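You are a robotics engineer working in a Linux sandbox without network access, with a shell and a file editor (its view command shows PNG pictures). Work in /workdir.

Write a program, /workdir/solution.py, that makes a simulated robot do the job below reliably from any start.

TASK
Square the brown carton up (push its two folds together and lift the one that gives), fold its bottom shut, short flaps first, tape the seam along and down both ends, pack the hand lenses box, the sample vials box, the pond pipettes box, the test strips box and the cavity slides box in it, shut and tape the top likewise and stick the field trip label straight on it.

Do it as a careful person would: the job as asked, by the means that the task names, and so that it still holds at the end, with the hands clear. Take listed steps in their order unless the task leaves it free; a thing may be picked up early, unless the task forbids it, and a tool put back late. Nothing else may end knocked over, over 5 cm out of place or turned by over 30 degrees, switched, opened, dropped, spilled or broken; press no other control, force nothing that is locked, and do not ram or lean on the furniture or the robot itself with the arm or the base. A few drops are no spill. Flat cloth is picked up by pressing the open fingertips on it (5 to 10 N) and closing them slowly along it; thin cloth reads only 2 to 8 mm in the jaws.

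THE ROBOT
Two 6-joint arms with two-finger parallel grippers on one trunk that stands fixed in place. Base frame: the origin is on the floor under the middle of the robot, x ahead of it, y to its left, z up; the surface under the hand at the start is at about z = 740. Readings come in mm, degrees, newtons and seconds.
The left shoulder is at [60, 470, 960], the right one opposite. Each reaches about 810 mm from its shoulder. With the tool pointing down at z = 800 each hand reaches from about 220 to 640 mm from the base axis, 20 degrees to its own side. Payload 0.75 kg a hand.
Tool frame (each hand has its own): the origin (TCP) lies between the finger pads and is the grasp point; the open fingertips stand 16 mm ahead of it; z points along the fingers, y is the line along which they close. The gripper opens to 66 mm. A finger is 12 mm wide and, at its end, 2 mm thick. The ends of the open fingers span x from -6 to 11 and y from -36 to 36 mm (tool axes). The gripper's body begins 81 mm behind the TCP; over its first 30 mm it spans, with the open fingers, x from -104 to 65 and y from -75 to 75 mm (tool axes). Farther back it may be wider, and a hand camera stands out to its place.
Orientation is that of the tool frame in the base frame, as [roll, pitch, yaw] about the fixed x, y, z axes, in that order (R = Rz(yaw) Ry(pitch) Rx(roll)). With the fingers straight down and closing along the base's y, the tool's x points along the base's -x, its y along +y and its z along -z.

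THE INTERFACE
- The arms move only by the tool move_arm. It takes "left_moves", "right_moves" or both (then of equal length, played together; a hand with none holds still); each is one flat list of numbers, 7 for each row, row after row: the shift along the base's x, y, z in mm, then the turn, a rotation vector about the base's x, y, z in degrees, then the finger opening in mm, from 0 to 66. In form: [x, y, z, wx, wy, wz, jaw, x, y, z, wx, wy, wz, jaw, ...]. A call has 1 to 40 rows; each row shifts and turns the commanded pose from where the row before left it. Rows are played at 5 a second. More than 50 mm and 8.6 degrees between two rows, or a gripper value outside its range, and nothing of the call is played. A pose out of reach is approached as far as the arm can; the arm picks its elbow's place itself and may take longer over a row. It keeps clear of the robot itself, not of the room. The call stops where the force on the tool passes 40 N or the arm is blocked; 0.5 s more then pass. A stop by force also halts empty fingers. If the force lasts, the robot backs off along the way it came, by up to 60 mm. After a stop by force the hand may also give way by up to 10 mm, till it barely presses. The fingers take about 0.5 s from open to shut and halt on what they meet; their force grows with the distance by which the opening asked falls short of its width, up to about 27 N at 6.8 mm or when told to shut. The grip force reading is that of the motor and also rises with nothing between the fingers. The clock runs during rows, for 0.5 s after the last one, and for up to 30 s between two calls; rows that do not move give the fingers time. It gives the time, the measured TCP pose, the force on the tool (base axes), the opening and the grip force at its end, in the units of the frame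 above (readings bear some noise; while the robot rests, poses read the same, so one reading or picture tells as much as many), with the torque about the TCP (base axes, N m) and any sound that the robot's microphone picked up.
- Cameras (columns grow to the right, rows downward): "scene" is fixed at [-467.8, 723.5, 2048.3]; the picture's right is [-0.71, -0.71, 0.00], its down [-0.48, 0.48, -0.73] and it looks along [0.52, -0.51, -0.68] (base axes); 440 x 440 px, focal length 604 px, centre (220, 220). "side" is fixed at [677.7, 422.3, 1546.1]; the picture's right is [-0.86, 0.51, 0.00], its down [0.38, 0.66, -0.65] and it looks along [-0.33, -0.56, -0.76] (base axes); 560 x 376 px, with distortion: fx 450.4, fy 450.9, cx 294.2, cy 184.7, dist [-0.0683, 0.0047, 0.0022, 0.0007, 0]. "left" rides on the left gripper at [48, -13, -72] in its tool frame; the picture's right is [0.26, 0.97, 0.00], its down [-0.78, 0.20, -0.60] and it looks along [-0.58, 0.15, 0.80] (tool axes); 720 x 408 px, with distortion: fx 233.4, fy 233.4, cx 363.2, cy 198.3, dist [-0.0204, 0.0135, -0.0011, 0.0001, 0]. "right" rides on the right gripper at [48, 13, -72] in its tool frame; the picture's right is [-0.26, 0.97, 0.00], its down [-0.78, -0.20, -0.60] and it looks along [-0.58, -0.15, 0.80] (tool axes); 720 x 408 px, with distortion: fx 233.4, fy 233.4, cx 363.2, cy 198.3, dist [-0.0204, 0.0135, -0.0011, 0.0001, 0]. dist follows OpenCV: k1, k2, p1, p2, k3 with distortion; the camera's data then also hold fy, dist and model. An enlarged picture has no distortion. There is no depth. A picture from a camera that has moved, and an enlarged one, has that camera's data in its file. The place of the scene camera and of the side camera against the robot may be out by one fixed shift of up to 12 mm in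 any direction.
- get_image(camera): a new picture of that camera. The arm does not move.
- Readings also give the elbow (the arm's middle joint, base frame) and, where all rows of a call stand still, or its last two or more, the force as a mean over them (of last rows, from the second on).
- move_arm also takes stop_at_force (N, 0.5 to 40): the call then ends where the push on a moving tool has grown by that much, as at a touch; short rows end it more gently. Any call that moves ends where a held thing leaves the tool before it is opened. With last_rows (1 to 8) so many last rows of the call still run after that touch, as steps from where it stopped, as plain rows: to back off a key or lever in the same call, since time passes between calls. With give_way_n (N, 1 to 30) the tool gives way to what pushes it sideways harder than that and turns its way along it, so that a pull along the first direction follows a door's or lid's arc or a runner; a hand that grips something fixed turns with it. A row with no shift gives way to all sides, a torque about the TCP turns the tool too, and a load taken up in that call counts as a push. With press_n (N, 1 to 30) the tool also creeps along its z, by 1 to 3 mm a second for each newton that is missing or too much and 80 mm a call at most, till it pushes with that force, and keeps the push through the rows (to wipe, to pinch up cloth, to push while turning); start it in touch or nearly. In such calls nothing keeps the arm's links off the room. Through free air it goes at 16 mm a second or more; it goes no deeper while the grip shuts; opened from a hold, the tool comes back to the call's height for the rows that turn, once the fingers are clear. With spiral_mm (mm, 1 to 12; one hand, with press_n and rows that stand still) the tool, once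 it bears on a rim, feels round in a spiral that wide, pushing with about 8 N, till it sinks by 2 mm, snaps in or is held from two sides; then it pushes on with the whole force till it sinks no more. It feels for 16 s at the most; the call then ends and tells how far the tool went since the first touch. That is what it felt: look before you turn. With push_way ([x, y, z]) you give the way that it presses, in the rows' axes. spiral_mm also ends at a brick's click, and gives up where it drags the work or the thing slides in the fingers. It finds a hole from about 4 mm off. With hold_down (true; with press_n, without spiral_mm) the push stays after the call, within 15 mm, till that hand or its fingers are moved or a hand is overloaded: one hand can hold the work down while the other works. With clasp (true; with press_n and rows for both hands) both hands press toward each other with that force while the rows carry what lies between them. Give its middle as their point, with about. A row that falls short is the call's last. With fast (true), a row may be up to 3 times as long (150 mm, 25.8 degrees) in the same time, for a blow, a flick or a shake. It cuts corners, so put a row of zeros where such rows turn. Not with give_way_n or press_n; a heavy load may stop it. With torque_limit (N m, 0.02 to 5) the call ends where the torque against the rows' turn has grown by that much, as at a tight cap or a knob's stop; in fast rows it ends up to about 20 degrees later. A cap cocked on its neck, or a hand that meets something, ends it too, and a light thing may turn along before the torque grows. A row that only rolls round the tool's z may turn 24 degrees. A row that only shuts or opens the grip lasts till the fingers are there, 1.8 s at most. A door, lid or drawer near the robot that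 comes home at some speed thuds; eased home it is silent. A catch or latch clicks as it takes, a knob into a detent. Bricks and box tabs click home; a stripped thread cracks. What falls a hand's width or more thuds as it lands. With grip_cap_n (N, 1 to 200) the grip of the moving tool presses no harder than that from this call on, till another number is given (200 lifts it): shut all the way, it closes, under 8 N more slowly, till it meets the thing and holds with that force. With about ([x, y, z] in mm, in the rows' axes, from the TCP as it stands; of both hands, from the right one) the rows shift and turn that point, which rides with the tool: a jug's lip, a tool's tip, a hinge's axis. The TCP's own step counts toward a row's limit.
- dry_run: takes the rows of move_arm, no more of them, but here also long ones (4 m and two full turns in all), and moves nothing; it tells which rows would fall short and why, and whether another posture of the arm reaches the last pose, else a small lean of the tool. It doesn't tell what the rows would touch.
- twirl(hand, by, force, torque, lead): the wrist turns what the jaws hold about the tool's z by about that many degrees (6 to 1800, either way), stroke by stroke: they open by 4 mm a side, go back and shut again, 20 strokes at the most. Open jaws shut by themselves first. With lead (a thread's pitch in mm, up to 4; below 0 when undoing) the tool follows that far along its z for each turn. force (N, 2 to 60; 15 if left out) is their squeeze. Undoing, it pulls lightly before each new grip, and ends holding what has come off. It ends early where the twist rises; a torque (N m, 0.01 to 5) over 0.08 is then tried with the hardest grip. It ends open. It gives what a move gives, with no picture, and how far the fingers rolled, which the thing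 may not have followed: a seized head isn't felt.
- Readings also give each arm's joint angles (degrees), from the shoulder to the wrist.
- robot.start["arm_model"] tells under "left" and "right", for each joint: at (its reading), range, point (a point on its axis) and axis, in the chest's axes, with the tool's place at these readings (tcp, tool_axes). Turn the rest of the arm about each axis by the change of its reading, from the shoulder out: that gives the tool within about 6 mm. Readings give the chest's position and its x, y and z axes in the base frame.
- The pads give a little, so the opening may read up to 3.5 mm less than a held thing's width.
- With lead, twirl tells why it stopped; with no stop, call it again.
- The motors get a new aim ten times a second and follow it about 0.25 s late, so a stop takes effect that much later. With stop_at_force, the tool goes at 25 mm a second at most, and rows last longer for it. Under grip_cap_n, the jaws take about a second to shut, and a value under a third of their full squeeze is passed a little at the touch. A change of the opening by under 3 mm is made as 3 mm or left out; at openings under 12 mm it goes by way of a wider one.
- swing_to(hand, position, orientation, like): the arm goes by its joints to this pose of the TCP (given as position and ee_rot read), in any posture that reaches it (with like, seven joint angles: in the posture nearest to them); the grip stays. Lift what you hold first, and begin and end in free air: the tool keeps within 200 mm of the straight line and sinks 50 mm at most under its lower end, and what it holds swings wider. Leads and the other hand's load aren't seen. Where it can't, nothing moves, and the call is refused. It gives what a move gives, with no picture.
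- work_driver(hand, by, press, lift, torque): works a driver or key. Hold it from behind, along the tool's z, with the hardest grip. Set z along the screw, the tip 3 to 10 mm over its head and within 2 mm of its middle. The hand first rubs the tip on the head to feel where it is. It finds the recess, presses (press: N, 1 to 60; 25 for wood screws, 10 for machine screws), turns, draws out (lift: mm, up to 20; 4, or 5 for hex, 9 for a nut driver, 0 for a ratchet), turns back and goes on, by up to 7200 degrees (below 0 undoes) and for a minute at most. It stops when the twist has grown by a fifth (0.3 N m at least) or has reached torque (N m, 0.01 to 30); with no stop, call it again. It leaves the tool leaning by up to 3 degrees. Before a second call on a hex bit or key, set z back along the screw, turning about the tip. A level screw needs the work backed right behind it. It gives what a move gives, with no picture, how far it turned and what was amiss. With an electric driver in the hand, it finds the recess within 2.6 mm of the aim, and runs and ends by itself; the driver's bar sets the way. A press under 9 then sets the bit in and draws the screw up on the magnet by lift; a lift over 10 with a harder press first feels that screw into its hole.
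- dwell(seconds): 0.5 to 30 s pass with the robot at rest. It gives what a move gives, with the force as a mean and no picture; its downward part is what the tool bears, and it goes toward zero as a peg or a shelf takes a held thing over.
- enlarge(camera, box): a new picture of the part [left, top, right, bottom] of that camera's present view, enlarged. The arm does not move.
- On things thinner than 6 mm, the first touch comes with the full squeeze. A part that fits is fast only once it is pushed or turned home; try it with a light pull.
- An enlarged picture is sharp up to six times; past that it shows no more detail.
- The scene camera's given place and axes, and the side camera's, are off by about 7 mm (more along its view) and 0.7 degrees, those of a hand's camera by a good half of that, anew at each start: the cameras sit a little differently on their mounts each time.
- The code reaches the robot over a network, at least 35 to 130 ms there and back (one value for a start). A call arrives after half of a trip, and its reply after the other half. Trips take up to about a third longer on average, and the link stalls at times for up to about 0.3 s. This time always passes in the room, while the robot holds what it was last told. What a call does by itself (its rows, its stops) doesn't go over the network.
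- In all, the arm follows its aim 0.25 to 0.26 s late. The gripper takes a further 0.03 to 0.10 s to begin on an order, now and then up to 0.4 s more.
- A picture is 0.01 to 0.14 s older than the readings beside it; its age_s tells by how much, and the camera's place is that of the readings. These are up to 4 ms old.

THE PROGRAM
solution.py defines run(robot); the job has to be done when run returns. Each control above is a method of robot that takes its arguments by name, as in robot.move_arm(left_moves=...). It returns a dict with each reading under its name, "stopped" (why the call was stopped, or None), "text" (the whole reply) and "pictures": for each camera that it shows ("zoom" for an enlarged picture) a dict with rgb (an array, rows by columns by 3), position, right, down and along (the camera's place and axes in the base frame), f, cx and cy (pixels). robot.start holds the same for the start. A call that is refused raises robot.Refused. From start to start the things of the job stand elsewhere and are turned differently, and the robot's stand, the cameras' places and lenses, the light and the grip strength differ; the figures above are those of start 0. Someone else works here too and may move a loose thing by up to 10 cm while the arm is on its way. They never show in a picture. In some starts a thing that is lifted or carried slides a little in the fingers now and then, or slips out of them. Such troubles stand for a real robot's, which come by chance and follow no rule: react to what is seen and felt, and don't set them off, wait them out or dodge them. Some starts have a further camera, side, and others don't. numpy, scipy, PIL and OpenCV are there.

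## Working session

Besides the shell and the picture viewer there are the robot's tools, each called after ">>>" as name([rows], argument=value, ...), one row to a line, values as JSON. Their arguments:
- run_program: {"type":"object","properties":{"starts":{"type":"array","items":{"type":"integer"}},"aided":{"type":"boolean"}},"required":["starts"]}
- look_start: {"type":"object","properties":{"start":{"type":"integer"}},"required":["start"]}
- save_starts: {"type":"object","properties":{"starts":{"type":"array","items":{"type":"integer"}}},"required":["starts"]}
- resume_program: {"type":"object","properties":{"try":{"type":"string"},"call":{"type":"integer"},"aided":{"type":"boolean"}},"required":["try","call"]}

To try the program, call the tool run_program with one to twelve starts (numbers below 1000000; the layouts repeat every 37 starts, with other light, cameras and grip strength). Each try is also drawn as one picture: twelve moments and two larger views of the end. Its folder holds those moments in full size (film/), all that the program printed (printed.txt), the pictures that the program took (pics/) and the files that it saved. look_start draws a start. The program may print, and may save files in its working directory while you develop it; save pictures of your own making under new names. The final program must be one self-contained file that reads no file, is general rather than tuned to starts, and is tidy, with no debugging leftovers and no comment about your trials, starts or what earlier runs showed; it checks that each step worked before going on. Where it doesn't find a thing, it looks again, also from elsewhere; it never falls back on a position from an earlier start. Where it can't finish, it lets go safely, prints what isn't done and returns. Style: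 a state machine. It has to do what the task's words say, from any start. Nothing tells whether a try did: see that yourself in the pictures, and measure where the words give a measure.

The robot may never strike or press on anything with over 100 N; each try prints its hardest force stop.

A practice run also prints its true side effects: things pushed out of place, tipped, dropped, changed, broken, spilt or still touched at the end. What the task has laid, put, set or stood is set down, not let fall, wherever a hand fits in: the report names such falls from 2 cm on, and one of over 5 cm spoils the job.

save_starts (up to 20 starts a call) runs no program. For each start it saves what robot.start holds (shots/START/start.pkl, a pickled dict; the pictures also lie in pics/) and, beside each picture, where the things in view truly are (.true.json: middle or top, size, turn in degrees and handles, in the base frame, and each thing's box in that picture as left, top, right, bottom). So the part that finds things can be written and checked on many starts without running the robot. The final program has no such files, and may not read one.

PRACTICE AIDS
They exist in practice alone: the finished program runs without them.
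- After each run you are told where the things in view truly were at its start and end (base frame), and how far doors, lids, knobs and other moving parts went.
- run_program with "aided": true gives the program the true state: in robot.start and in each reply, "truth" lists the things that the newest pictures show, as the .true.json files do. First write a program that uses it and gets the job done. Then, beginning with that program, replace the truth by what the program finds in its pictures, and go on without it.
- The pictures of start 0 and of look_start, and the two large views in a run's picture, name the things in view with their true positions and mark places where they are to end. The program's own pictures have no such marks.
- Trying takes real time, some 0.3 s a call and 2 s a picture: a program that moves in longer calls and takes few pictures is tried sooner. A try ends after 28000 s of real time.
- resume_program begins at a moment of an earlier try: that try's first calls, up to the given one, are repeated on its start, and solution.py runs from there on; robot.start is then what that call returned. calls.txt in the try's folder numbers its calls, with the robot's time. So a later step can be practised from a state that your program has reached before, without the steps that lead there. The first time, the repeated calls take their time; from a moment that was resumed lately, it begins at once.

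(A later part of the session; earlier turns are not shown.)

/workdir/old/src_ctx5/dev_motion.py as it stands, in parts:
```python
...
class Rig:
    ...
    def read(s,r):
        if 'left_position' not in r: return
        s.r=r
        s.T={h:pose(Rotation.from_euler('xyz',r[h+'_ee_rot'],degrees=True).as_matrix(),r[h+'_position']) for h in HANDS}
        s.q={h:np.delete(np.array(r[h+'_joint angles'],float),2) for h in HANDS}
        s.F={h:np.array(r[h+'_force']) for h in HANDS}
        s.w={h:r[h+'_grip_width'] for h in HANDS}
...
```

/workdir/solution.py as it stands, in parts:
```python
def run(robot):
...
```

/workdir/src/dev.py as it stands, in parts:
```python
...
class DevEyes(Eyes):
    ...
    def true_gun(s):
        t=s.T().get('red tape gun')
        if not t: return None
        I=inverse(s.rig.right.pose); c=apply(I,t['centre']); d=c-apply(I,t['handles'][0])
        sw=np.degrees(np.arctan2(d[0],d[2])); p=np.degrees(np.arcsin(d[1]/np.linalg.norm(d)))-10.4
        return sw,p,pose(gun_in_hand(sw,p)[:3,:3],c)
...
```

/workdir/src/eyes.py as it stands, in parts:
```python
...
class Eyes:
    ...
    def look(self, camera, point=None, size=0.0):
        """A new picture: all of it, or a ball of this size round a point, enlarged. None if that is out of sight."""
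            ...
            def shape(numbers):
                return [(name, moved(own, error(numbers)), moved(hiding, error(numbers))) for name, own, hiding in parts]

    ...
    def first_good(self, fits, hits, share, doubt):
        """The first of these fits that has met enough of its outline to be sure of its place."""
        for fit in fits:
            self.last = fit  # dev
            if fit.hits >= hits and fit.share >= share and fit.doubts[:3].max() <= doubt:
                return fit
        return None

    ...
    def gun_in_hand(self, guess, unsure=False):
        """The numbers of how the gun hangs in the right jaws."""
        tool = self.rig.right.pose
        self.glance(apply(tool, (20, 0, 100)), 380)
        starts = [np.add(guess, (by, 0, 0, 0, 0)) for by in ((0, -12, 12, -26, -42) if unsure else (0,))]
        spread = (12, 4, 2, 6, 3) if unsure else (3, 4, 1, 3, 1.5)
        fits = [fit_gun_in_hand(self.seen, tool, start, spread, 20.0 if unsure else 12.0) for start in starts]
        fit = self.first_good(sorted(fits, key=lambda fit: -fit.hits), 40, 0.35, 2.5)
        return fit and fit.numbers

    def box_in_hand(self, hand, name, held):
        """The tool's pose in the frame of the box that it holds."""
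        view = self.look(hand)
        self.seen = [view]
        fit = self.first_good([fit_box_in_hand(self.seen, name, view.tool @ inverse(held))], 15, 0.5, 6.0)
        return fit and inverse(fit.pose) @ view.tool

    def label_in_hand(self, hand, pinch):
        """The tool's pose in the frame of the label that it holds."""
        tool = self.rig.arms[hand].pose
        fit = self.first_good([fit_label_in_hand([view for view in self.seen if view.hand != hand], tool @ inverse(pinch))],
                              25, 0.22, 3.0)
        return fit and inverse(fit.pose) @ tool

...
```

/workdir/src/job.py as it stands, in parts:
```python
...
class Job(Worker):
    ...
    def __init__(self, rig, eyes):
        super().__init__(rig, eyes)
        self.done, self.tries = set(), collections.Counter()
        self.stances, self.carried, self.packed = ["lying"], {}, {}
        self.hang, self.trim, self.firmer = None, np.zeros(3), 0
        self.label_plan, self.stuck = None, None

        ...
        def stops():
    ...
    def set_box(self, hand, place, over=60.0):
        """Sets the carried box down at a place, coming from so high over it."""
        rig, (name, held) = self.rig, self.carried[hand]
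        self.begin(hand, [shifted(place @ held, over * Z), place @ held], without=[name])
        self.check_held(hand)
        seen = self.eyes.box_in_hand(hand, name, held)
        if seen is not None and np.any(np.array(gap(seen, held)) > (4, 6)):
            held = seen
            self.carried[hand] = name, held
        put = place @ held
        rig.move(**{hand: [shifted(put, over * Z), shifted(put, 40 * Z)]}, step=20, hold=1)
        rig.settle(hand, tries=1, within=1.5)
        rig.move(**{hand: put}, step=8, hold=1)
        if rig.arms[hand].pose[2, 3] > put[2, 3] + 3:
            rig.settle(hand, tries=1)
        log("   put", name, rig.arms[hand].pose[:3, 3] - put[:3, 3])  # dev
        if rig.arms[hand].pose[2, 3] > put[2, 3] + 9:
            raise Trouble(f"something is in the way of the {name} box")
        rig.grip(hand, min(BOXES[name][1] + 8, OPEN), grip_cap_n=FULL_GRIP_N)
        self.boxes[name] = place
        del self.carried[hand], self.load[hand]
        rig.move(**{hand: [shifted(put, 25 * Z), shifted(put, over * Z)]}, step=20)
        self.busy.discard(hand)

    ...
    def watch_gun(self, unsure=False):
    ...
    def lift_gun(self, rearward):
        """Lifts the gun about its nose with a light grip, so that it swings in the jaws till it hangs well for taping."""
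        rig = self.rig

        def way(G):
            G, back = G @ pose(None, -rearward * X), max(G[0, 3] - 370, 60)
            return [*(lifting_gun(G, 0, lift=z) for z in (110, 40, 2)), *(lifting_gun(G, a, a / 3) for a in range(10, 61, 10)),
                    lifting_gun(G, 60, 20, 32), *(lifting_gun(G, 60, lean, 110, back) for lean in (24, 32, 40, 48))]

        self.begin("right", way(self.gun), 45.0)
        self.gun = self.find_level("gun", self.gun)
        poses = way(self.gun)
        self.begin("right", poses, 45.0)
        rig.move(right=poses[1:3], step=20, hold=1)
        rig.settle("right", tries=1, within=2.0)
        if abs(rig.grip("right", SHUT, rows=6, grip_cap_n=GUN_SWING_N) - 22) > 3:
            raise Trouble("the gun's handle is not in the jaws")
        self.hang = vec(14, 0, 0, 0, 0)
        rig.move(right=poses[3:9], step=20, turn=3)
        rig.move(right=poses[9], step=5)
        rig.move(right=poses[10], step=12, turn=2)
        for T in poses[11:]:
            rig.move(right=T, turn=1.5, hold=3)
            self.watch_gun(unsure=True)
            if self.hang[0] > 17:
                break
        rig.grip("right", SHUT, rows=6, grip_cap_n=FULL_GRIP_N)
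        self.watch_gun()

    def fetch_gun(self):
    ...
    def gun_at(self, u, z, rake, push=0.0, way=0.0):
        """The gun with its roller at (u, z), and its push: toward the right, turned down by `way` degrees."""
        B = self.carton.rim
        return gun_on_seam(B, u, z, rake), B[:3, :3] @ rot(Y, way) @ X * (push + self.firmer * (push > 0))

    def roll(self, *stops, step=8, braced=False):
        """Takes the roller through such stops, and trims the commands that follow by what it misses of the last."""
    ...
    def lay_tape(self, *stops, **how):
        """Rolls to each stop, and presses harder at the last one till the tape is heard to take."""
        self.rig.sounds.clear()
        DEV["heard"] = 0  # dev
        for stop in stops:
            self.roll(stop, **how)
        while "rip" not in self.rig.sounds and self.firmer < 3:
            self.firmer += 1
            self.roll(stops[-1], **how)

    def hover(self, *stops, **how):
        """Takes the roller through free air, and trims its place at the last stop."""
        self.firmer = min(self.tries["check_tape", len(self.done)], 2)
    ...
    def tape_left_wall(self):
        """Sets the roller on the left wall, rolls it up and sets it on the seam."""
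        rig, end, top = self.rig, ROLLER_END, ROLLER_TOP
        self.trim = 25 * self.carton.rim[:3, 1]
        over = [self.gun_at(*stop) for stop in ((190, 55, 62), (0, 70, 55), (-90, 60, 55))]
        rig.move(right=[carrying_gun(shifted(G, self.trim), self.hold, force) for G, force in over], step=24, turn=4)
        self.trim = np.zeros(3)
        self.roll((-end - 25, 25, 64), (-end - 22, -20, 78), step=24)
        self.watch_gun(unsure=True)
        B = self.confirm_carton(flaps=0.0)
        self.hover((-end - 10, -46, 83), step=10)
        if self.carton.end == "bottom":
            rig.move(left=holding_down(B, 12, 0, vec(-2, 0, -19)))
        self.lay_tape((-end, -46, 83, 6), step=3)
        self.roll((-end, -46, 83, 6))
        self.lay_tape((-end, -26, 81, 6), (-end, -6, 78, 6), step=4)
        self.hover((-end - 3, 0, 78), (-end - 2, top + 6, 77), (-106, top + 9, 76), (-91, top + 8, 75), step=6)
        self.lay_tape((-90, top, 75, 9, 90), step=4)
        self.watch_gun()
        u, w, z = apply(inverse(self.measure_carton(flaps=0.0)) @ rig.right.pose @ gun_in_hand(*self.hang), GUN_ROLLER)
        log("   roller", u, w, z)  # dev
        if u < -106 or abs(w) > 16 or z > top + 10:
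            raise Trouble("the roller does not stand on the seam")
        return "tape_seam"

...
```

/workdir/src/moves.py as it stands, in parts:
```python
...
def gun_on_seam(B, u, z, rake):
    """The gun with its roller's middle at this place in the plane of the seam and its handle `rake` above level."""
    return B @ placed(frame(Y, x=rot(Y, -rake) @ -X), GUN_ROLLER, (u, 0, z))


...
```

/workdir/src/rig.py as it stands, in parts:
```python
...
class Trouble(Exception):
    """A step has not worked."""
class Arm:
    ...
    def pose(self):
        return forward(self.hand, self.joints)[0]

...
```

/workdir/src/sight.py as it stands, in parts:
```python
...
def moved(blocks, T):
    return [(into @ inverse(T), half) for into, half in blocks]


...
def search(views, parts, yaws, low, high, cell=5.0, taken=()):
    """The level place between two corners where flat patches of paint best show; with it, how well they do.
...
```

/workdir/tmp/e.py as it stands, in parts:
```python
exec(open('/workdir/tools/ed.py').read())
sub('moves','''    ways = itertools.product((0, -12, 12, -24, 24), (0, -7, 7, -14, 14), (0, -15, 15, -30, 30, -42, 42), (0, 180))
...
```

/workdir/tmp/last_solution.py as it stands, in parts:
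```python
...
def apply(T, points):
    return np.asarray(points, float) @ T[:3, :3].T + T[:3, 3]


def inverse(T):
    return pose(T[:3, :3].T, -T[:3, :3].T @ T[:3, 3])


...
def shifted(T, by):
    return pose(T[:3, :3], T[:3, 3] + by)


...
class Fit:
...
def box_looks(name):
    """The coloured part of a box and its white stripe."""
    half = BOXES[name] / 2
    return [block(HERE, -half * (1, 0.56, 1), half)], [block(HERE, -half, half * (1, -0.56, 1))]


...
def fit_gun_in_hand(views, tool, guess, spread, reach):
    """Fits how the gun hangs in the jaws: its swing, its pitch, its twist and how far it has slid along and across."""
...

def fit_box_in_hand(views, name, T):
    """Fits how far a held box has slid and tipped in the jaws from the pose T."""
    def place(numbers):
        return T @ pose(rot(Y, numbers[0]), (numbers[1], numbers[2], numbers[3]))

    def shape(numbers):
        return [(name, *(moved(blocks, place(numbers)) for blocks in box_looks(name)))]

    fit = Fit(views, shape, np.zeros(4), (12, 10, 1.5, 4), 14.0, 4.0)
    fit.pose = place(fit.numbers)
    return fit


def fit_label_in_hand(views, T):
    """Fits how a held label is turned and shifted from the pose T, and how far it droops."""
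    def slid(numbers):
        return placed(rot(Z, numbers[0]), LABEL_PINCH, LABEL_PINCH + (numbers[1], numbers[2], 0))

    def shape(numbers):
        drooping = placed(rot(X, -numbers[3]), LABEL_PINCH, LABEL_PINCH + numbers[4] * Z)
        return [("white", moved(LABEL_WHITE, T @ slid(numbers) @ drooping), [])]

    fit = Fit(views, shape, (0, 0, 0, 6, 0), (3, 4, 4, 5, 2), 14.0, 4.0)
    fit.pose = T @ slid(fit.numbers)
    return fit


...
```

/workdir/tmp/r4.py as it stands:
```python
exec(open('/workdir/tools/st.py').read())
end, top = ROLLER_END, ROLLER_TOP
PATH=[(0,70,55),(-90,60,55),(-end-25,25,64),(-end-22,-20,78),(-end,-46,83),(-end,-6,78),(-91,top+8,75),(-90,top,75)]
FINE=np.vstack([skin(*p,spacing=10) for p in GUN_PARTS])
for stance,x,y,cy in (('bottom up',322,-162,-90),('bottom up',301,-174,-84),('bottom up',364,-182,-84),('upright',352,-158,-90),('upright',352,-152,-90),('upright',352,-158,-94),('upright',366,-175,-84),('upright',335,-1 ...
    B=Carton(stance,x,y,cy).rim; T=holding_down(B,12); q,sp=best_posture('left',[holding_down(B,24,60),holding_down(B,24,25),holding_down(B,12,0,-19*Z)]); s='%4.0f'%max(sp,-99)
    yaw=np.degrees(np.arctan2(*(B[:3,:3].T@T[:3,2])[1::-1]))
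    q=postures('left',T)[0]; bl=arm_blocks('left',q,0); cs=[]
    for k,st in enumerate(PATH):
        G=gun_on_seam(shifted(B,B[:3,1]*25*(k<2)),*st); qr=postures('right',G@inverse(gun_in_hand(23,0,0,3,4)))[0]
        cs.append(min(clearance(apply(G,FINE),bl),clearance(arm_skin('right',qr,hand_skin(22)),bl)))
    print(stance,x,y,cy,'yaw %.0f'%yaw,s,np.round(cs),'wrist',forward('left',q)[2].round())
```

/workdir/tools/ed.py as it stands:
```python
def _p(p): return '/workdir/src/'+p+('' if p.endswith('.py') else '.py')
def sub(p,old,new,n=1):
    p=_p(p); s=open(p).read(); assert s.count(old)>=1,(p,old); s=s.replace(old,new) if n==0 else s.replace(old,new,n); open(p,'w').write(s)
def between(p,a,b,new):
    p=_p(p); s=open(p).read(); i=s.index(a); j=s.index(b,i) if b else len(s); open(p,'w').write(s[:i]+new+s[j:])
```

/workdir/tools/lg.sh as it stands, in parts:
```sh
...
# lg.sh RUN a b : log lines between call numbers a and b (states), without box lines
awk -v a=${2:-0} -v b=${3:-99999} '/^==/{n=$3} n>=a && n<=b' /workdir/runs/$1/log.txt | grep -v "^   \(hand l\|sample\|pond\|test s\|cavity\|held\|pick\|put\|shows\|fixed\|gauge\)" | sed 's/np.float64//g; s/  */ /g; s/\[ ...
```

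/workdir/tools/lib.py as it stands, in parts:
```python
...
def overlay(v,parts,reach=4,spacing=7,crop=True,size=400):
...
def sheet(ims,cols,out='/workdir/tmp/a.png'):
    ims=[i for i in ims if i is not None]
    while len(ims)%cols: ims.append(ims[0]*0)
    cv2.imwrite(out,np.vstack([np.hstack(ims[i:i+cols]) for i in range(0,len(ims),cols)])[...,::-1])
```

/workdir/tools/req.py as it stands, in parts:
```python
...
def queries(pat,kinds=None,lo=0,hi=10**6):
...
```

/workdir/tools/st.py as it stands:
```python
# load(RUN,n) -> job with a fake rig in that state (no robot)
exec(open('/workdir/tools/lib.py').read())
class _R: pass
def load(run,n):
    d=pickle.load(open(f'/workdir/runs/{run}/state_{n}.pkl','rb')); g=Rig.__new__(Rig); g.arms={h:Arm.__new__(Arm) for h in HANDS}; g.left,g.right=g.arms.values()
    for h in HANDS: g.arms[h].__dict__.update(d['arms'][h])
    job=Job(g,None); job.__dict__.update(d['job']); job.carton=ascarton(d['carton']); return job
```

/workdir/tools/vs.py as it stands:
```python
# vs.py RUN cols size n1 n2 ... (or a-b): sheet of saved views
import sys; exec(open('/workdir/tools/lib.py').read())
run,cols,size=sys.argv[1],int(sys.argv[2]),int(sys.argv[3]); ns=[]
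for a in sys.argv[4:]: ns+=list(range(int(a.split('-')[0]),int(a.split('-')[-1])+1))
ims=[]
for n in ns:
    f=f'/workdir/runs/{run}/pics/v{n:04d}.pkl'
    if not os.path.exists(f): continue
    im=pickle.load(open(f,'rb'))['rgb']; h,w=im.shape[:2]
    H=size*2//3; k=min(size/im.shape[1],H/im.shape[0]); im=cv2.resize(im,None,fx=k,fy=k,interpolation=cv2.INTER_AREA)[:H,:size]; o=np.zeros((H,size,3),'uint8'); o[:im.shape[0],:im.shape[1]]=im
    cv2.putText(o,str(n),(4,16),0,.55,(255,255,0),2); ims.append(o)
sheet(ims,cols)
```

View /workdir/tmp/a.png

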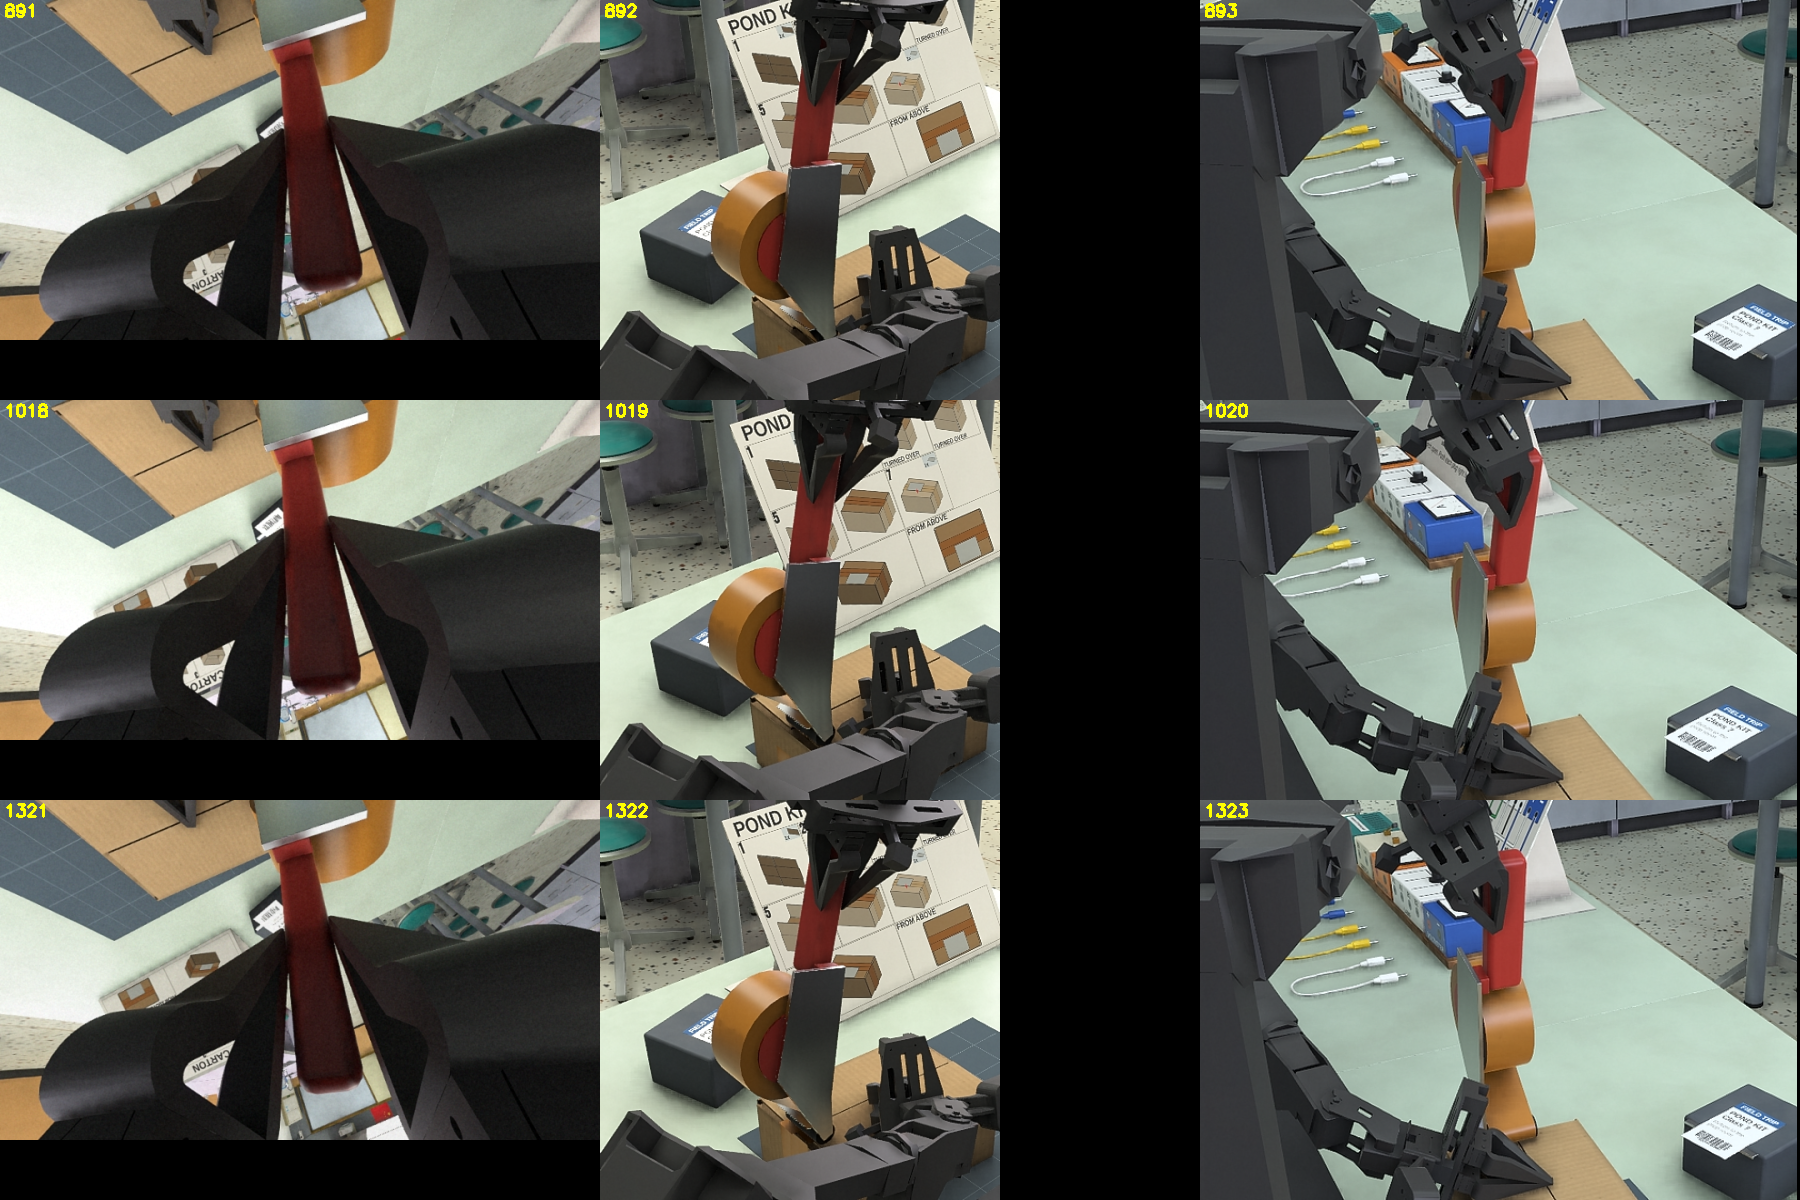

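```bash
cd /workdir; cat > tmp/t1.py <<'E'
import glob,re,pickle,os
for f in sorted(glob.glob('runs/10[1-9]*/log.txt')+glob.glob('runs/11*/log.txt')):
    t=open(f).read(); run=f.split('/')[1]
    for m in re.finditer(r'== tape_left_wall (\d+).*?\n(.*?)(?=\n== )',t,re.S):
        b=m.group(2); cs=re.findall(r'   C #(\d+) \S+ \d+ \S+ \S+ (\w\w) \[(.*?)\].*?\] (\[[^\]]*\]) *(?:res \d+)?\n',b)
        if not cs: continue
        ev=[]; heard=''
        for l in b.split('\n'):
            h=re.search(r'heard=(.*)',l)
            if h: heard+=''.join(w[0] for w in re.findall('[a-z]+',h.group(1)))
            k=re.search(r'miss .*\] (\d) +(-?\d+) (-?\d+)',l)
            if k and k.group(2) in('-121','-90'): ev.append(f"{k.group(3)}:{heard or '-'}"+(f"({k.group(1)})" if k.group(1)!='0' else '')); heard=''
        r=re.search(r'roller (\S+) (\S+) (\S+)\s*$',b); hg=re.findall(r'hang #\d+ \S+ \d+ \S+ \S+ \[(.*?)\]',b)
        print(run,m.group(1),cs[0][1],'y%.0f'%float(cs[0][2].split()[2]),*[c[3].replace(' 90 90]',']') for c in cs],'w',r and round(float(r.group(2))),'sw',*[round(float(h.split()[0])) for h in hg],*ev)
E
python3 tmp/t1.py | cut -c1-200
```

```text
105_start3 1213 up y-93 [90 90] [90 90] w 0 sw 14 14
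108_start13 239 bo y-88 [90 89] [90 90] w -1 sw 28 28 -46:- -46:-(1) -46:-(2) -46:-(3) -46:-(3) -26:r(3) -6:r(3) 14:r
108_start13 864 up y-90 [88 88] [90 90] w -1 sw 21 22 -46:r -46:- -26:sr -6:r 14:r
108_start24 240 bo y-87 [90 89] [90 90] w 3 sw 18 18 -46:r -46:- -26:r -6:r 14:r
108_start24 365 bo y-85 [90 90] [90 90] w 1 sw 22 22 -46:- -46:-(1) -46:-(2) -46:-(3) -46:-(3) -26:r(3) -6:r(3) 14:r
108_start27 346 bo y-87 [90 90] [90 90] w 4 sw 24 24 -46:- -46:-(1) -46:-(2) -46:-(3) -46:-(3) -26:r(3) -6:r(3) 14:r
108_start27 479 bo y-86 [90 90] [90 90] w -1 sw 27 28 -46:-(1) -46:-(2) -46:-(3) -46:-(3) -26:r(3) -6:r(3) 14:r(1)
108_start27 897 up y-91 [90 89] [90 90] w -3 sw 24 25 -46:- -46:-(1) -46:r(2) -46:-(2) -26:sr(2) -6:r(2) 14:r
108_start27 1006 up y-92 [90 90] [90 90] w -3 sw 24 26 -46:r -46:- -26:sr -6:r 14:r
108_start42 260 bo y-90 [90 89] [90 90] w 0 sw 24 25 -46:- -46:r(1) -46:-(1) -26:r(1) -6:r(1) 14:r
108_start42 749 up y-90 [90 89] [90 90] w 0 sw 27 27 -46:- -46:r(1) -46:-(1) -26:sr(1) -6:-(1) 14:r
116_start0 312 bo y-89 [90 90] [90 90] w 0 sw 26 26 -46:- -46:-(1) -46:-(2) -46:-(3) -46:-(3) -26:r(3) -6:r(3) 14:r
116_start0 718 up y-91 [90 89] [90 90] w -2 sw 23 24 -46:- -46:-(1) -46:r(2) -46:-(2) -26:sr(2) -6:r(2) 14:r
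116_start2 589 bo y-88 [90 89] [90 90] w -3 sw 24 24 -46:- -46:-(1) -46:-(2) -46:-(3) -46:-(3) -26:r(3) -6:r(3) 14:r
116_start2 988 up y-92 [90 90] [90 90] w -3 sw 26 27 -46:r -46:- -26:sr -6:r 14:r
116_start2 1068 up y-94 [90 90] [90 90] w -6 sw 26 28 -46:r -46:- -26:sr -6:r 14:r
116_start2 1148 up y-94 [90 90] [90 90] w -5 sw 25 26 -46:r -46:- -26:sr -6:r 14:r
116_start31 222 bo y-89 [90 90] [90 90] w -3 sw 22 22 -46:- -46:-(1) -46:-(2) -46:-(3) -46:-(3) -26:r(3) -6:r(3) 14:r
116_start31 679 up y-94 [90 89] [90 90] w -3 sw 23 24 -46:r -46:- -26:sr -6:r 14:r
116_start35 365 bo y-88 [90 89] [90 90] w 2 sw 22 23 -46:- -46:-(1) -46:r(2) -46:-(2) -26:r(2) -6:r(2) 14:r
116_start35 866 up y-93 [90 89] [90 89] w -6 sw 18 20 -46:- -46:-(1) -46:-(2) -46:-(3) -46:-(3) -26:-(3) -6:-(3) 14:- 14:-(1) 14:-(2) 14:-(3)
116_start35 995 up y-92 [90 89] [90 90] w -4 sw 18 18 -46:r(1) -46:-(1) -26:-(1) -6:-(1) -6:-(2) -6:-(3) 14:-(1) 14:-(2) 14:-(3)
116_start35 1150 up y-93 [90 90] [90 90] w -12 sw 18 21 -46:rsr(2) -46:sr(2) -26:sr(2) -6:r(2) 14:-(2) 14:-(3)
116_start35 1302 up y-94 [90 89] [90 90] w -5 sw 24 25 -46:r(2) -46:-(2) -26:sr(2) -6:r(2) 14:r(2)
```

```bash
cd /workdir; cat > tmp/t2.py <<'E'
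import glob,re
for f in sorted(glob.glob('runs/108*/log.txt')+glob.glob('runs/116*/log.txt')):
    t=open(f).read(); run=f.split('/')[1]
    for m in re.finditer(r'== fetch_gun (\d+).*?\n(.*?)(?=\n== put_gun|\n== take)',t,re.S):
        b=m.group(2); out=[]
        for l in b.split('\n'):
            if l.startswith('=='): out.append('|')
            h=re.search(r'hang #\d+ (\S+) \d+ (\S+) \S+ \[(.*?)\](?: \| true \[(.*?)\] roller err \[(.*?)\])?',l)
            if h:
                v=[float(x) for x in h.group(3).split()]; out.append('%.1f/%.0f/%.0f'%(v[0],v[3],v[4])+(' T%.1f e%.0f'%(float(h.group(4).split()[0]),float(h.group(5).split()[0])) if h.group(4) else ''))
        print(run[4:],m.group(1),*out)
E
python3 tmp/t2.py | cut -c1-200; python3 tmp/r4.py
```

```text
start13 217 21.7/2/5 T22.3 e-5 21.9/2/5 T22.3 e-4 | 27.6/6/6 T27.2 e-0 27.7/7/5 T28.1 e-4 | | 28.9/4/5 T28.2 e0
start13 842 20.8/6/4 20.9/6/4 | 20.8/6/4 22.1/6/5 | | 23.2/3/4 T23.1 e-2
start24 218 18.4/11/1 T16.7 e0 18.4/11/1 T17.2 e-1 | 17.9/11/1 T17.5 e-1 17.9/14/1 T17.0 e1 | | 17.4/12/0 T17.0 e-0
start24 343 21.4/5/4 T20.7 e-2 21.5/5/4 T20.7 e-3 | 21.5/4/4 T20.3 e2 22.1/6/5 T21.2 e1 | | 20.1/6/4 T18.9 e2
start27 324 24.7/6/1 T24.7 e-1 25.3/6/2 T24.2 e2 | 24.3/7/-1 T24.4 e-0 24.2/9/-1 T24.3 e0 | | 24.1/10/1 T22.6 e7
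start27 457 27.9/6/2 T27.6 e-0 28.0/7/2 T27.6 e1 | 27.4/8/1 T27.4 e1 28.2/9/1 T28.6 e-1 | | 29.0/9/2 T27.0 e8
start27 875 24.9/7/0 25.1/7/-0 | 24.4/8/-1 24.8/9/-2 | | 27.2/9/-0 T25.4 e7
start27 984 24.8/6/-1 25.0/7/-1 | 24.4/7/-2 25.7/8/-2 | | 24.0/10/0 T25.1 e-4
start42 238 24.5/4/4 T24.0 e-2 24.6/4/5 T23.8 e-2 | 24.5/5/3 T24.1 e1 24.9/6/3 T24.3 e1 | | 23.8/5/3 T23.7 e-2
start42 727 26.5/7/4 26.7/6/4 | 26.6/8/2 27.4/9/2 | | 26.3/9/2 T26.3 e-1
start0 290 24.8/7/-1 T24.7 e-1 25.5/7/-1 T25.4 e-1 | 25.8/8/0 T25.5 e-1 25.8/10/0 T25.4 e-0 | | 25.3/8/1 T24.3 e1
start0 697 21.9/7/-1 22.1/7/-1 | 22.8/8/0 23.5/11/-0 | | 23.4/9/0 T22.4 e1
start2 567 24.7/5/5 T23.5 e0 24.9/5/5 T24.1 e-1 | 24.2/5/3 T23.8 e-0 24.5/7/3 T24.2 e-2 | | 23.4/5/3 T23.0 e-1
start2 966 26.2/5/4 26.4/5/4 | 25.8/6/3 26.8/8/3 |
start2 1046 26.7/4/5 26.8/4/6 | 26.1/6/4 27.5/6/4 |
start2 1126 25.6/4/4 25.7/4/5 | 25.0/6/3 26.4/8/3 | | 25.5/5/4 T24.9 e-2
start31 200 21.1/4/3 T20.9 e-0 21.7/5/4 T21.3 e1 | 21.5/4/6 T21.0 e1 21.9/6/6 T22.1 e-3 | | 21.2/4/4 T20.8 e-3
start31 657 22.8/3/4 23.1/3/4 | 23.4/4/7 24.2/4/7 | | 24.0/3/4 T24.0 e-5
start35 343 22.3/11/-3 T21.9 e-1 22.9/11/-3 T22.5 e-2 | 22.2/11/-4 T22.5 e-2 23.2/13/-2 T22.1 e2 | | 22.6/14/-0 T21.8 e-2
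start35 844 21.7/11/-3 22.4/11/-3 | 18.3/12/-1 19.6/13/-2 | | 21.6/12/-0 T21.1 e-4
start35 973 21.4/10/-4 21.4/10/-4 | 17.5/11/-2 18.5/12/-2 | | 20.8/12/-1 T19.5 e-1
start35 1129 21.2/10/-4 21.4/11/-5 | 18.3/10/-4 21.4/12/-4 | | 24.0/12/-3 T23.1 e-1
start35 1280 24.5/10/-2 24.6/10/-2 | 24.1/9/-1 24.9/11/-1 | | 26.3/11/0 T24.2 e4
bottom up 322 -162 -90 yaw 70   10 [20. 17. 29. 37. 21. 16. -2. -4.] wrist [145. -96. 991.]
bottom up 301 -174 -84 yaw 66    6 [20. 12. 24. 31. 15. 11. -7. -8.] wrist [ 121. -114.  991.]
bottom up 364 -182 -84 yaw 64  -99 [20.  9. 21. 28. 12.  8. -9. -9.] wrist [ 186. -115.  991.]
upright 352 -158 -90 yaw 66    6 [20. 12. 24. 31. 15. 11. -7. -8.] wrist [179. -79. 921.]
upright 352 -152 -90 yaw 68    6 [20. 14. 27. 34. 18. 14. -4. -6.] wrist [177. -80. 921.]
upright 352 -158 -94 yaw 70    6 [20. 17. 29. 37. 21. 16. -2. -4.] wrist [180. -80. 921.]
upright 366 -175 -84 yaw 64   -4 [20.  9. 21. 28. 12.  8. -9. -9.] wrist [ 188. -108.  921.]
upright 335 -150 -96 yaw 70   10 [20. 17. 29. 37. 21. 16. -2. -4.] wrist [165. -66. 921.]Traceback (most recent call last):
  File "/workdir/tmp/r4.py", line 8, in <module>
    q=postures('left',T)[0]; bl=arm_blocks('left',q,0); cs=[]
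      ~~~~~~~~~~~~~~~~~~^^^
IndexError: list index out of range
```

```bash
cd /workdir; cat > tmp/h1.py <<'E'
exec(open('/workdir/tools/req.py').read().split("if __name__")[0].split("def redo")[0])
ims=[]
for r,n,kind,a,e in queries('116_start35',['hang'],869,895):
    guess,unsure,tool=a
    for by in (0,-12,12):
        f=fit_gun_in_hand(e.seen,tool,np.add(guess,(by,0,0,0,0)),(12,4,2,6,3),20.); print(n,by,f.numbers,f.hits,round(f.share,2))
    for v in e.seen:
        f1=fit_gun_in_hand([v],tool,guess,(12,4,2,6,3),20.); print('   alone',v.cam,f1.numbers,f1.hits,round(f1.share,2))
    f=fit_gun_in_hand(e.seen,tool,guess,(12,4,2,6,3),20.)
    ims+=[overlay(v,f.shape(f.numbers),spacing=4,size=520) for v in e.seen]
sheet(ims,3)
E
python3 tmp/h1.py
```

```text
871 0 [21.8 -2.   1.8 10.7 -2.1] 215 0.57
871 -12 [21.7 -2.   1.8 10.6 -2.2] 213 0.56
871 12 [21.8 -2.   1.9 10.6 -2.1] 216 0.57
   alone right [23.5 -1.8  1.4 11.   1.9] 89 0.8
   alone scene [19.4 -1.9 -0.7  9.6 -1.6] 100 0.63
   alone side [21.5  0.2  0.4  7.2 -5. ] 87 0.6
893 0 [21.8 -0.2 -0.4 13.3 -2. ] 233 0.59
893 -12 [21.6  0.  -0.6 13.1 -2.3] 242 0.61
893 12 [22.1  0.4 -0.5 13.3 -2.1] 230 0.58
   alone right [23.6 -0.8  0.3 13.   3. ] 87 0.82
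   alone scene [16.7 -3.2 -1.6  9.5 -1.4] 108 0.67
   alone side [21.7  1.  -0.4  9.9 -5.3] 88 0.62
```

View /workdir/tmp/a.png

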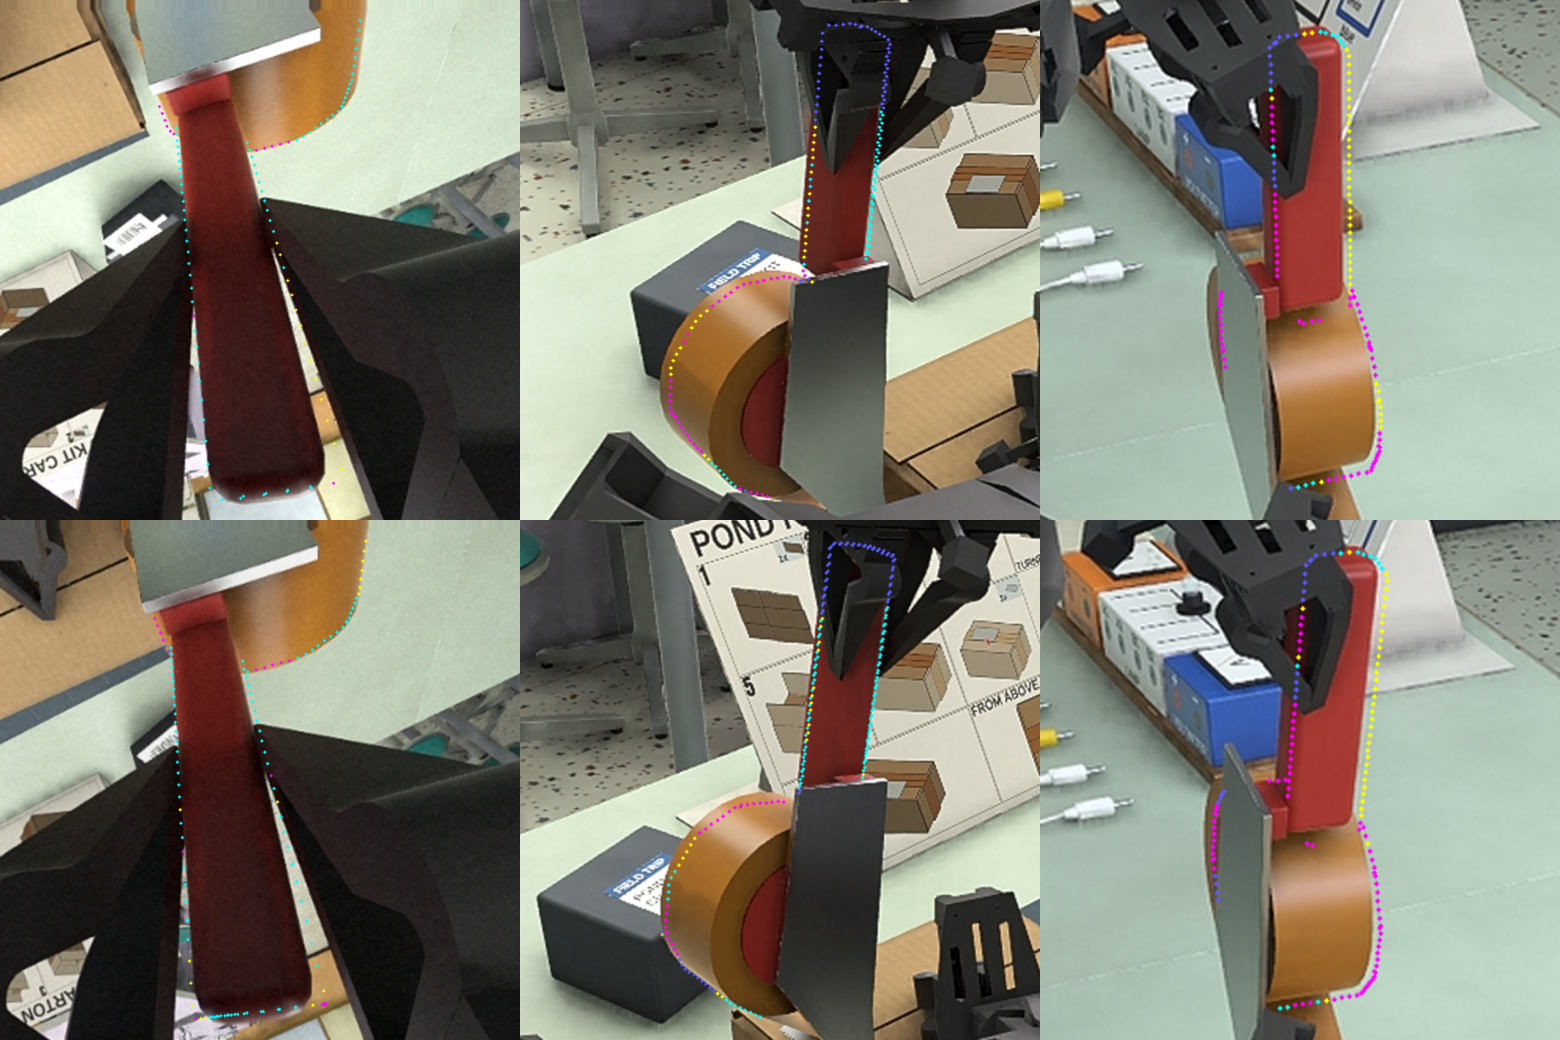

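```bash
cd /workdir; cat > tmp/h2.py <<'E'
exec(open('/workdir/tools/req.py').read().split("if __name__")[0].split("def redo")[0])
R=[]
for pat in ('116_*','108_*'):
  for r,n,kind,a,e in queries(pat,['hang']):
    guess,unsure,tool=a; t=e.true_gun()
    if not t or abs(t[0]-guess[0])>12: continue
    true=apply(t[2],GUN_ROLLER); lat=t[2][:3,2]; row=[]
    for doubt,only in ((1.5,0),(4,0),(8,0),(0,1)):
        V=[v for v in e.seen if v.hand=='right' or not only]
        for v in V:
            if not v.hand: v.doubt=doubt
        f=fit_gun_in_hand(V,tool,guess,(12,4,2,6,3),20.); d=apply(gun_in_hand(*f.numbers),GUN_ROLLER)-true
        row+= [d@lat, d@t[2][:3,0], f.numbers[0]-t[0]]
    R.append(row); print(r[4:],n,''.join(v.cam[0] for v in e.seen),np.round(row[::3]),np.round(row[1::3]))
R=np.array(R); print('mean',R.mean(0).reshape(4,3).T); print('std',R.std(0).reshape(4,3).T); print('max',np.abs(R).max(0).reshape(4,3).T)
E
python3 tmp/h2.py | tail -52 | paste - - | cut -c1-200
```

```text
start31 717 lrss [3. 5. 7. 6.] [-5. -5. -5. -5.]	start35 360 lrss [ 2.  0. -0. -1.] [2. 5. 4. 3.]
start35 365 lrss [2. 4. 4. 4.] [1. 1. 1. 1.]	start35 370 rss [ 3.  4.  3. -3.] [ 1. -0.  0.  1.]
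start35 389 rss [-5. 10.  9.  4.] [ 1. -0. -0.  0.]	start35 406 lrss [-0.  3.  3.  8.] [-2. -2. -2. -2.]
start35 910 lrss [ 2.  3.  3. -1.] [-2. -2. -2. -2.]	start35 1037 lrss [-1.  1.  2. -5.] [-2. -2. -2. -2.]
start35 1189 lrss [-2. -1. -0. -4.] [-1. -1. -1. -1.]	start35 1340 lrss [-4. -3.  2. -1.] [-2. -2. -2. -2.]
start13 234 lrss [3. 4. 4. 6.] [-4. -2. -2. -3.]	start13 239 lrss [ 3.  4.  4. -1.] [-2. -1. -1. -1.]
start13 244 rss [-1.  0.  1.  0.] [-3. -3. -3. -3.]	start13 264 rss [ 2.  3.  4. -5.] [-3. -4. -4. -4.]
start13 281 lrss [ 4.  4.  5. -6.] [-2. -2. -1. -2.]	start13 902 lrss [ 2.  7.  7. -2.] [-2. -2. -2. -1.]
start24 235 lrss [0. 3. 4. 5.] [1. 2. 2. 2.]	start24 240 lrss [2. 5. 6. 5.] [1. 2. 2. 2.]
start24 245 rss [2. 3. 3. 4.] [4. 4. 4. 4.]	start24 262 rss [-0.  2.  2.  4.] [5. 5. 5. 5.]
start24 279 lrss [-0.  2.  2. -4.] [4. 4. 4. 4.]	start24 360 lrss [2. 4. 4. 9.] [-2. -1. -1. -1.]
start24 365 lrss [2. 4. 5. 7.] [-2. -2. -2. -2.]	start24 370 rss [-1.  1.  2.  1.] [1. 1. 1. 1.]
start24 390 rss [-2. -0.  1.  0.] [-0.  2.  1.  1.]	start24 407 lrss [-3.  1.  2.  9.] [3. 3. 3. 3.]
start27 341 lrss [1. 3. 2. 2.] [-1. -1. -1. -1.]	start27 346 lrss [-3. -1. -1. -1.] [-1. -0. -0. -1.]
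start27 351 rss [-1.  2.  2.  1.] [-2. -2. -2. -2.]	start27 371 rss [-1.  2.  2. -0.] [-2. -2. -2. -2.]
start27 388 lrss [-6. -4. -4.  6.] [2. 2. 2. 1.]	start27 479 lrss [-1.  0.  1.  1.] [-1. -1. -1. -1.]
start27 484 rss [-2.  2.  2.  2.] [-2. -2. -2. -2.]	start27 503 rss [-0.  3.  3. -1.] [-2. -2. -2. -2.]
start27 520 lrss [-6. -5. -4.  1.] [1. 2. 2. 2.]	start27 937 lrss [-7. -6. -5. -4.] [0. 0. 1. 0.]
start27 1044 lrss [ 5.  5.  5. -1.] [1. 1. 1. 1.]	start42 255 lrss [ 1.  5.  6. -1.] [-3.  4.  5. -2.]
start42 260 lrss [ 1.  2.  2. -2.] [-2. -1. -1. -1.]	start42 265 rss [-0.  2.  2. -2.] [2. 3. 3. 2.]
start42 283 rss [-1.  2.  0. -8.] [1. 2. 2. 1.]	start42 300 lrss [3. 6. 7. 1.] [1. 1. 2. 1.]
start42 788 lrss [2. 3. 3. 1.] [1. 1. 1. 2.]	mean [[ 0.   2.   2.5  0.1]
 [-0.8 -0.4 -0.3 -0.6]	 [ 0.6  0.5  0.5  1.1]]
std [[2.4 2.6 2.7 5. ]	 [2.1 2.3 2.4 2.3]
 [0.7 0.8 0.7 1.2]]	max [[ 7.4 10.4  9.4 17.3]
 [ 6.2  6.2  6.3  6. ]	 [ 2.   2.5  2.6  4.3]]
```

```bash
cd /workdir; python3 - <<'E'
exec(open('/workdir/tools/ed.py').read())
between('eyes','        starts = [np.add(guess','        return fit and fit.numbers','''        doubts = ((12, 4, 2, 6, 3), 20.0) if unsure else ((3, 4, 1, 3, 1.5), 12.0)
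        fit = fit_gun_in_hand(self.seen, tool, guess, *doubts)
        for by in (-12, 12, -26, -42) if unsure else ():
            other = fit_gun_in_hand(self.seen, tool, np.add(guess, (by, 0, 0, 0, 0)), *doubts)
            if other.hits > 1.25 * fit.hits:
                fit = fit_gun_in_hand(self.seen, tool, other.numbers, *doubts)
        fit = self.first_good([fit], 40, 0.35, 2.5)
''')
between('eyes','    def box_in_hand','    def label_in_hand','''    def box_in_hand(self, hand, name, held):
        """The tool's pose in the frame of the box that it holds, with what the box has slid."""
        view = self.look(hand)
        self.seen = [view]
        fit = self.first_good([fit_box_in_hand(self.seen, name, view.tool @ inverse(held))], 15, 0.65, 4.0)
        return fit and shifted(held, -fit.numbers[1:])

''')
between('shapes','def fit_box_in_hand','def fit_label_in_hand','''def fit_box_in_hand(views, name, T):
    """Fits how far a held box has tipped and slid in the jaws from the pose T."""
    def shape(numbers):
        place = T @ pose(rot(Y, numbers[0]), numbers[1:])
        return [(name, *(moved(blocks, place) for blocks in box_looks(name)))]

    return Fit(views, shape, np.zeros(4), (6, 10, 1.5, 4), 14.0, 4.0)


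''')
sub('job','''        if seen is not None and np.any(np.array(gap(seen, held)) > (4, 6)):''','''        if seen is not None and gap(seen, held)[0] > 4:''')
sub('job','''        self.hang, self.trim, self.firmer = None, np.zeros(3), 0''','''        self.hang, self.trim, self.firmer, self.aside = None, np.zeros(3), 0, 0''')
sub('job','''        return gun_on_seam(B, u, z, rake), B[:3, :3] @''','''        return shifted(gun_on_seam(B, u, z, rake), self.aside * B[:3, 1]), B[:3, :3] @''')
between('job','        self.hover((-end - 3, 0, 78)','        self.watch_gun()\n        u, w, z','''        self.roll((-end - 3, 0, 78), (-end - 2, top + 6, 77), (-106, top + 9, 76), step=6)
        for self.aside in dict.fromkeys((self.aside, 7, -7, 0)):
            self.hover((-91, top + 8, 75), step=6)
            if self.lay_tape((-90, top, 75, 9, 90), step=4):
                break
        else:
            raise Trouble("the tape does not take on the seam")
''')
sub('job','''            self.roll(stops[-1], **how)

    def hover''','''            self.roll(stops[-1], **how)
        return "rip" in self.rig.sounds

    def hover''')
E
awk '/^==/{n=$3} n>=690 && n<=762' runs/116_start35/log.txt | sed 's/np.float64//g; s/  */ /g; s/\[ /[/g; s/(the readings are.*//' | grep -v "^ \(hand l\|sample\|pond\|test s\|cavity\|held\|pick\|put\|shows\)" | cut -c1-170; python3 tools/vs.py 116_start35 3 600 727-742
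```

```text
== pack_boxes 707 t0
== fold_short_flaps 708 t934
 C #714 LRscsi 421 0.83 d0.7 up [331.5 -135.6 -86.9 88.5] [-30 -53 -25 -38] | err [1.6 -0.3 0. 0.4] [-28 -46 -24 -36] 
 C #722 LRscsi 346 0.85 d1.0 up [334. -137.7 -86. 87.7] [-30 -46 101 99] | err [2.5 -0.1 0.3 -0.4] [-30 -46 104 96] 
 tip [-1.1 30.8 -34.8]
 C #727 LRscsi 341 0.88 d1.0 up [333.5 -137.1 -86.1 87.7] [-30 -47 101 99] | err [2. 0.2 0.4 -0.3] [-30 -46 109 106] 
 C #733 LRscsi 413 0.85 d0.9 up [331.9 -138. -86.6 88.2] [-29 -45 102 100] | err [1.1 -0.1 0.2 0.1] [-29 -46 108 105] 
== fold_near_flap 733 t0
 PEEK 738 Bb=90 Bt=10 Bw=92 Fb=90 Ft=-46 Lb=90 Lt=108 Rt=104 hand[-40. 32.4 -69. ]t0 samp[27.1 14.3 -69. ]t6 pond[-3.7 18.1 -39. ]t0 test[-57.4 8.4 -40. ]t0 cavi[37.7 -9.
 C #744 LRscsi 410 0.83 d0.8 up [372.8 -138.6 -107.3 88. ] [6 -44 62 36] | err [1.7 -1.4 0.4 -0.1] [7 -46 64 81] 
!! TROUBLE fold_near_flap 744 the near flap does not lie over the short ones
 PEEK 745 Bb=90 Bt=7 Bw=92 Ft=-46 Lb=90 Lt=64 Lw=88 Rt=81 hand[-43.7 -2.1 -69. ]t0 samp[25.2 -1.6 -69. ]t6 pond[-4.6 -6.7 -39. ]t0 test[-55. -29.7 -40. ]t0 cavi[42.2 -22.
== take_stock 745 t0
 C #754 Lscsi 341 0.83 d1.1 up [372.6 -140.8 -107.1 88.3] [0 -47 57 48] | err [1.2 -3.8 0.7 0.2] [2 -46 57 65] 
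 C #760 LRscsi 426 0.78 d0.7 up [374.5 -137.9 -107.3 88.8] [0 -52 60 56] | err [3.2 -0.8 0.4 0.7] [2 -46 64 65] 
== bring_back 762 t1007
 C #768 LRscsi 351 0.88 d0.9 up [372.8 -139.3 -107.3 88.3] [1 -48 64 67] | err [1.6 -2.1 0.4 0.2] [2 -48 64 65] 
 C #778 LRscsi 387 0.89 d0.8 up [353.8 -144. -91.3 88. ] [1 -47 63 66] | err [2.8 -0.3 0.1 -0.1] [2 -47 64 64] 
```

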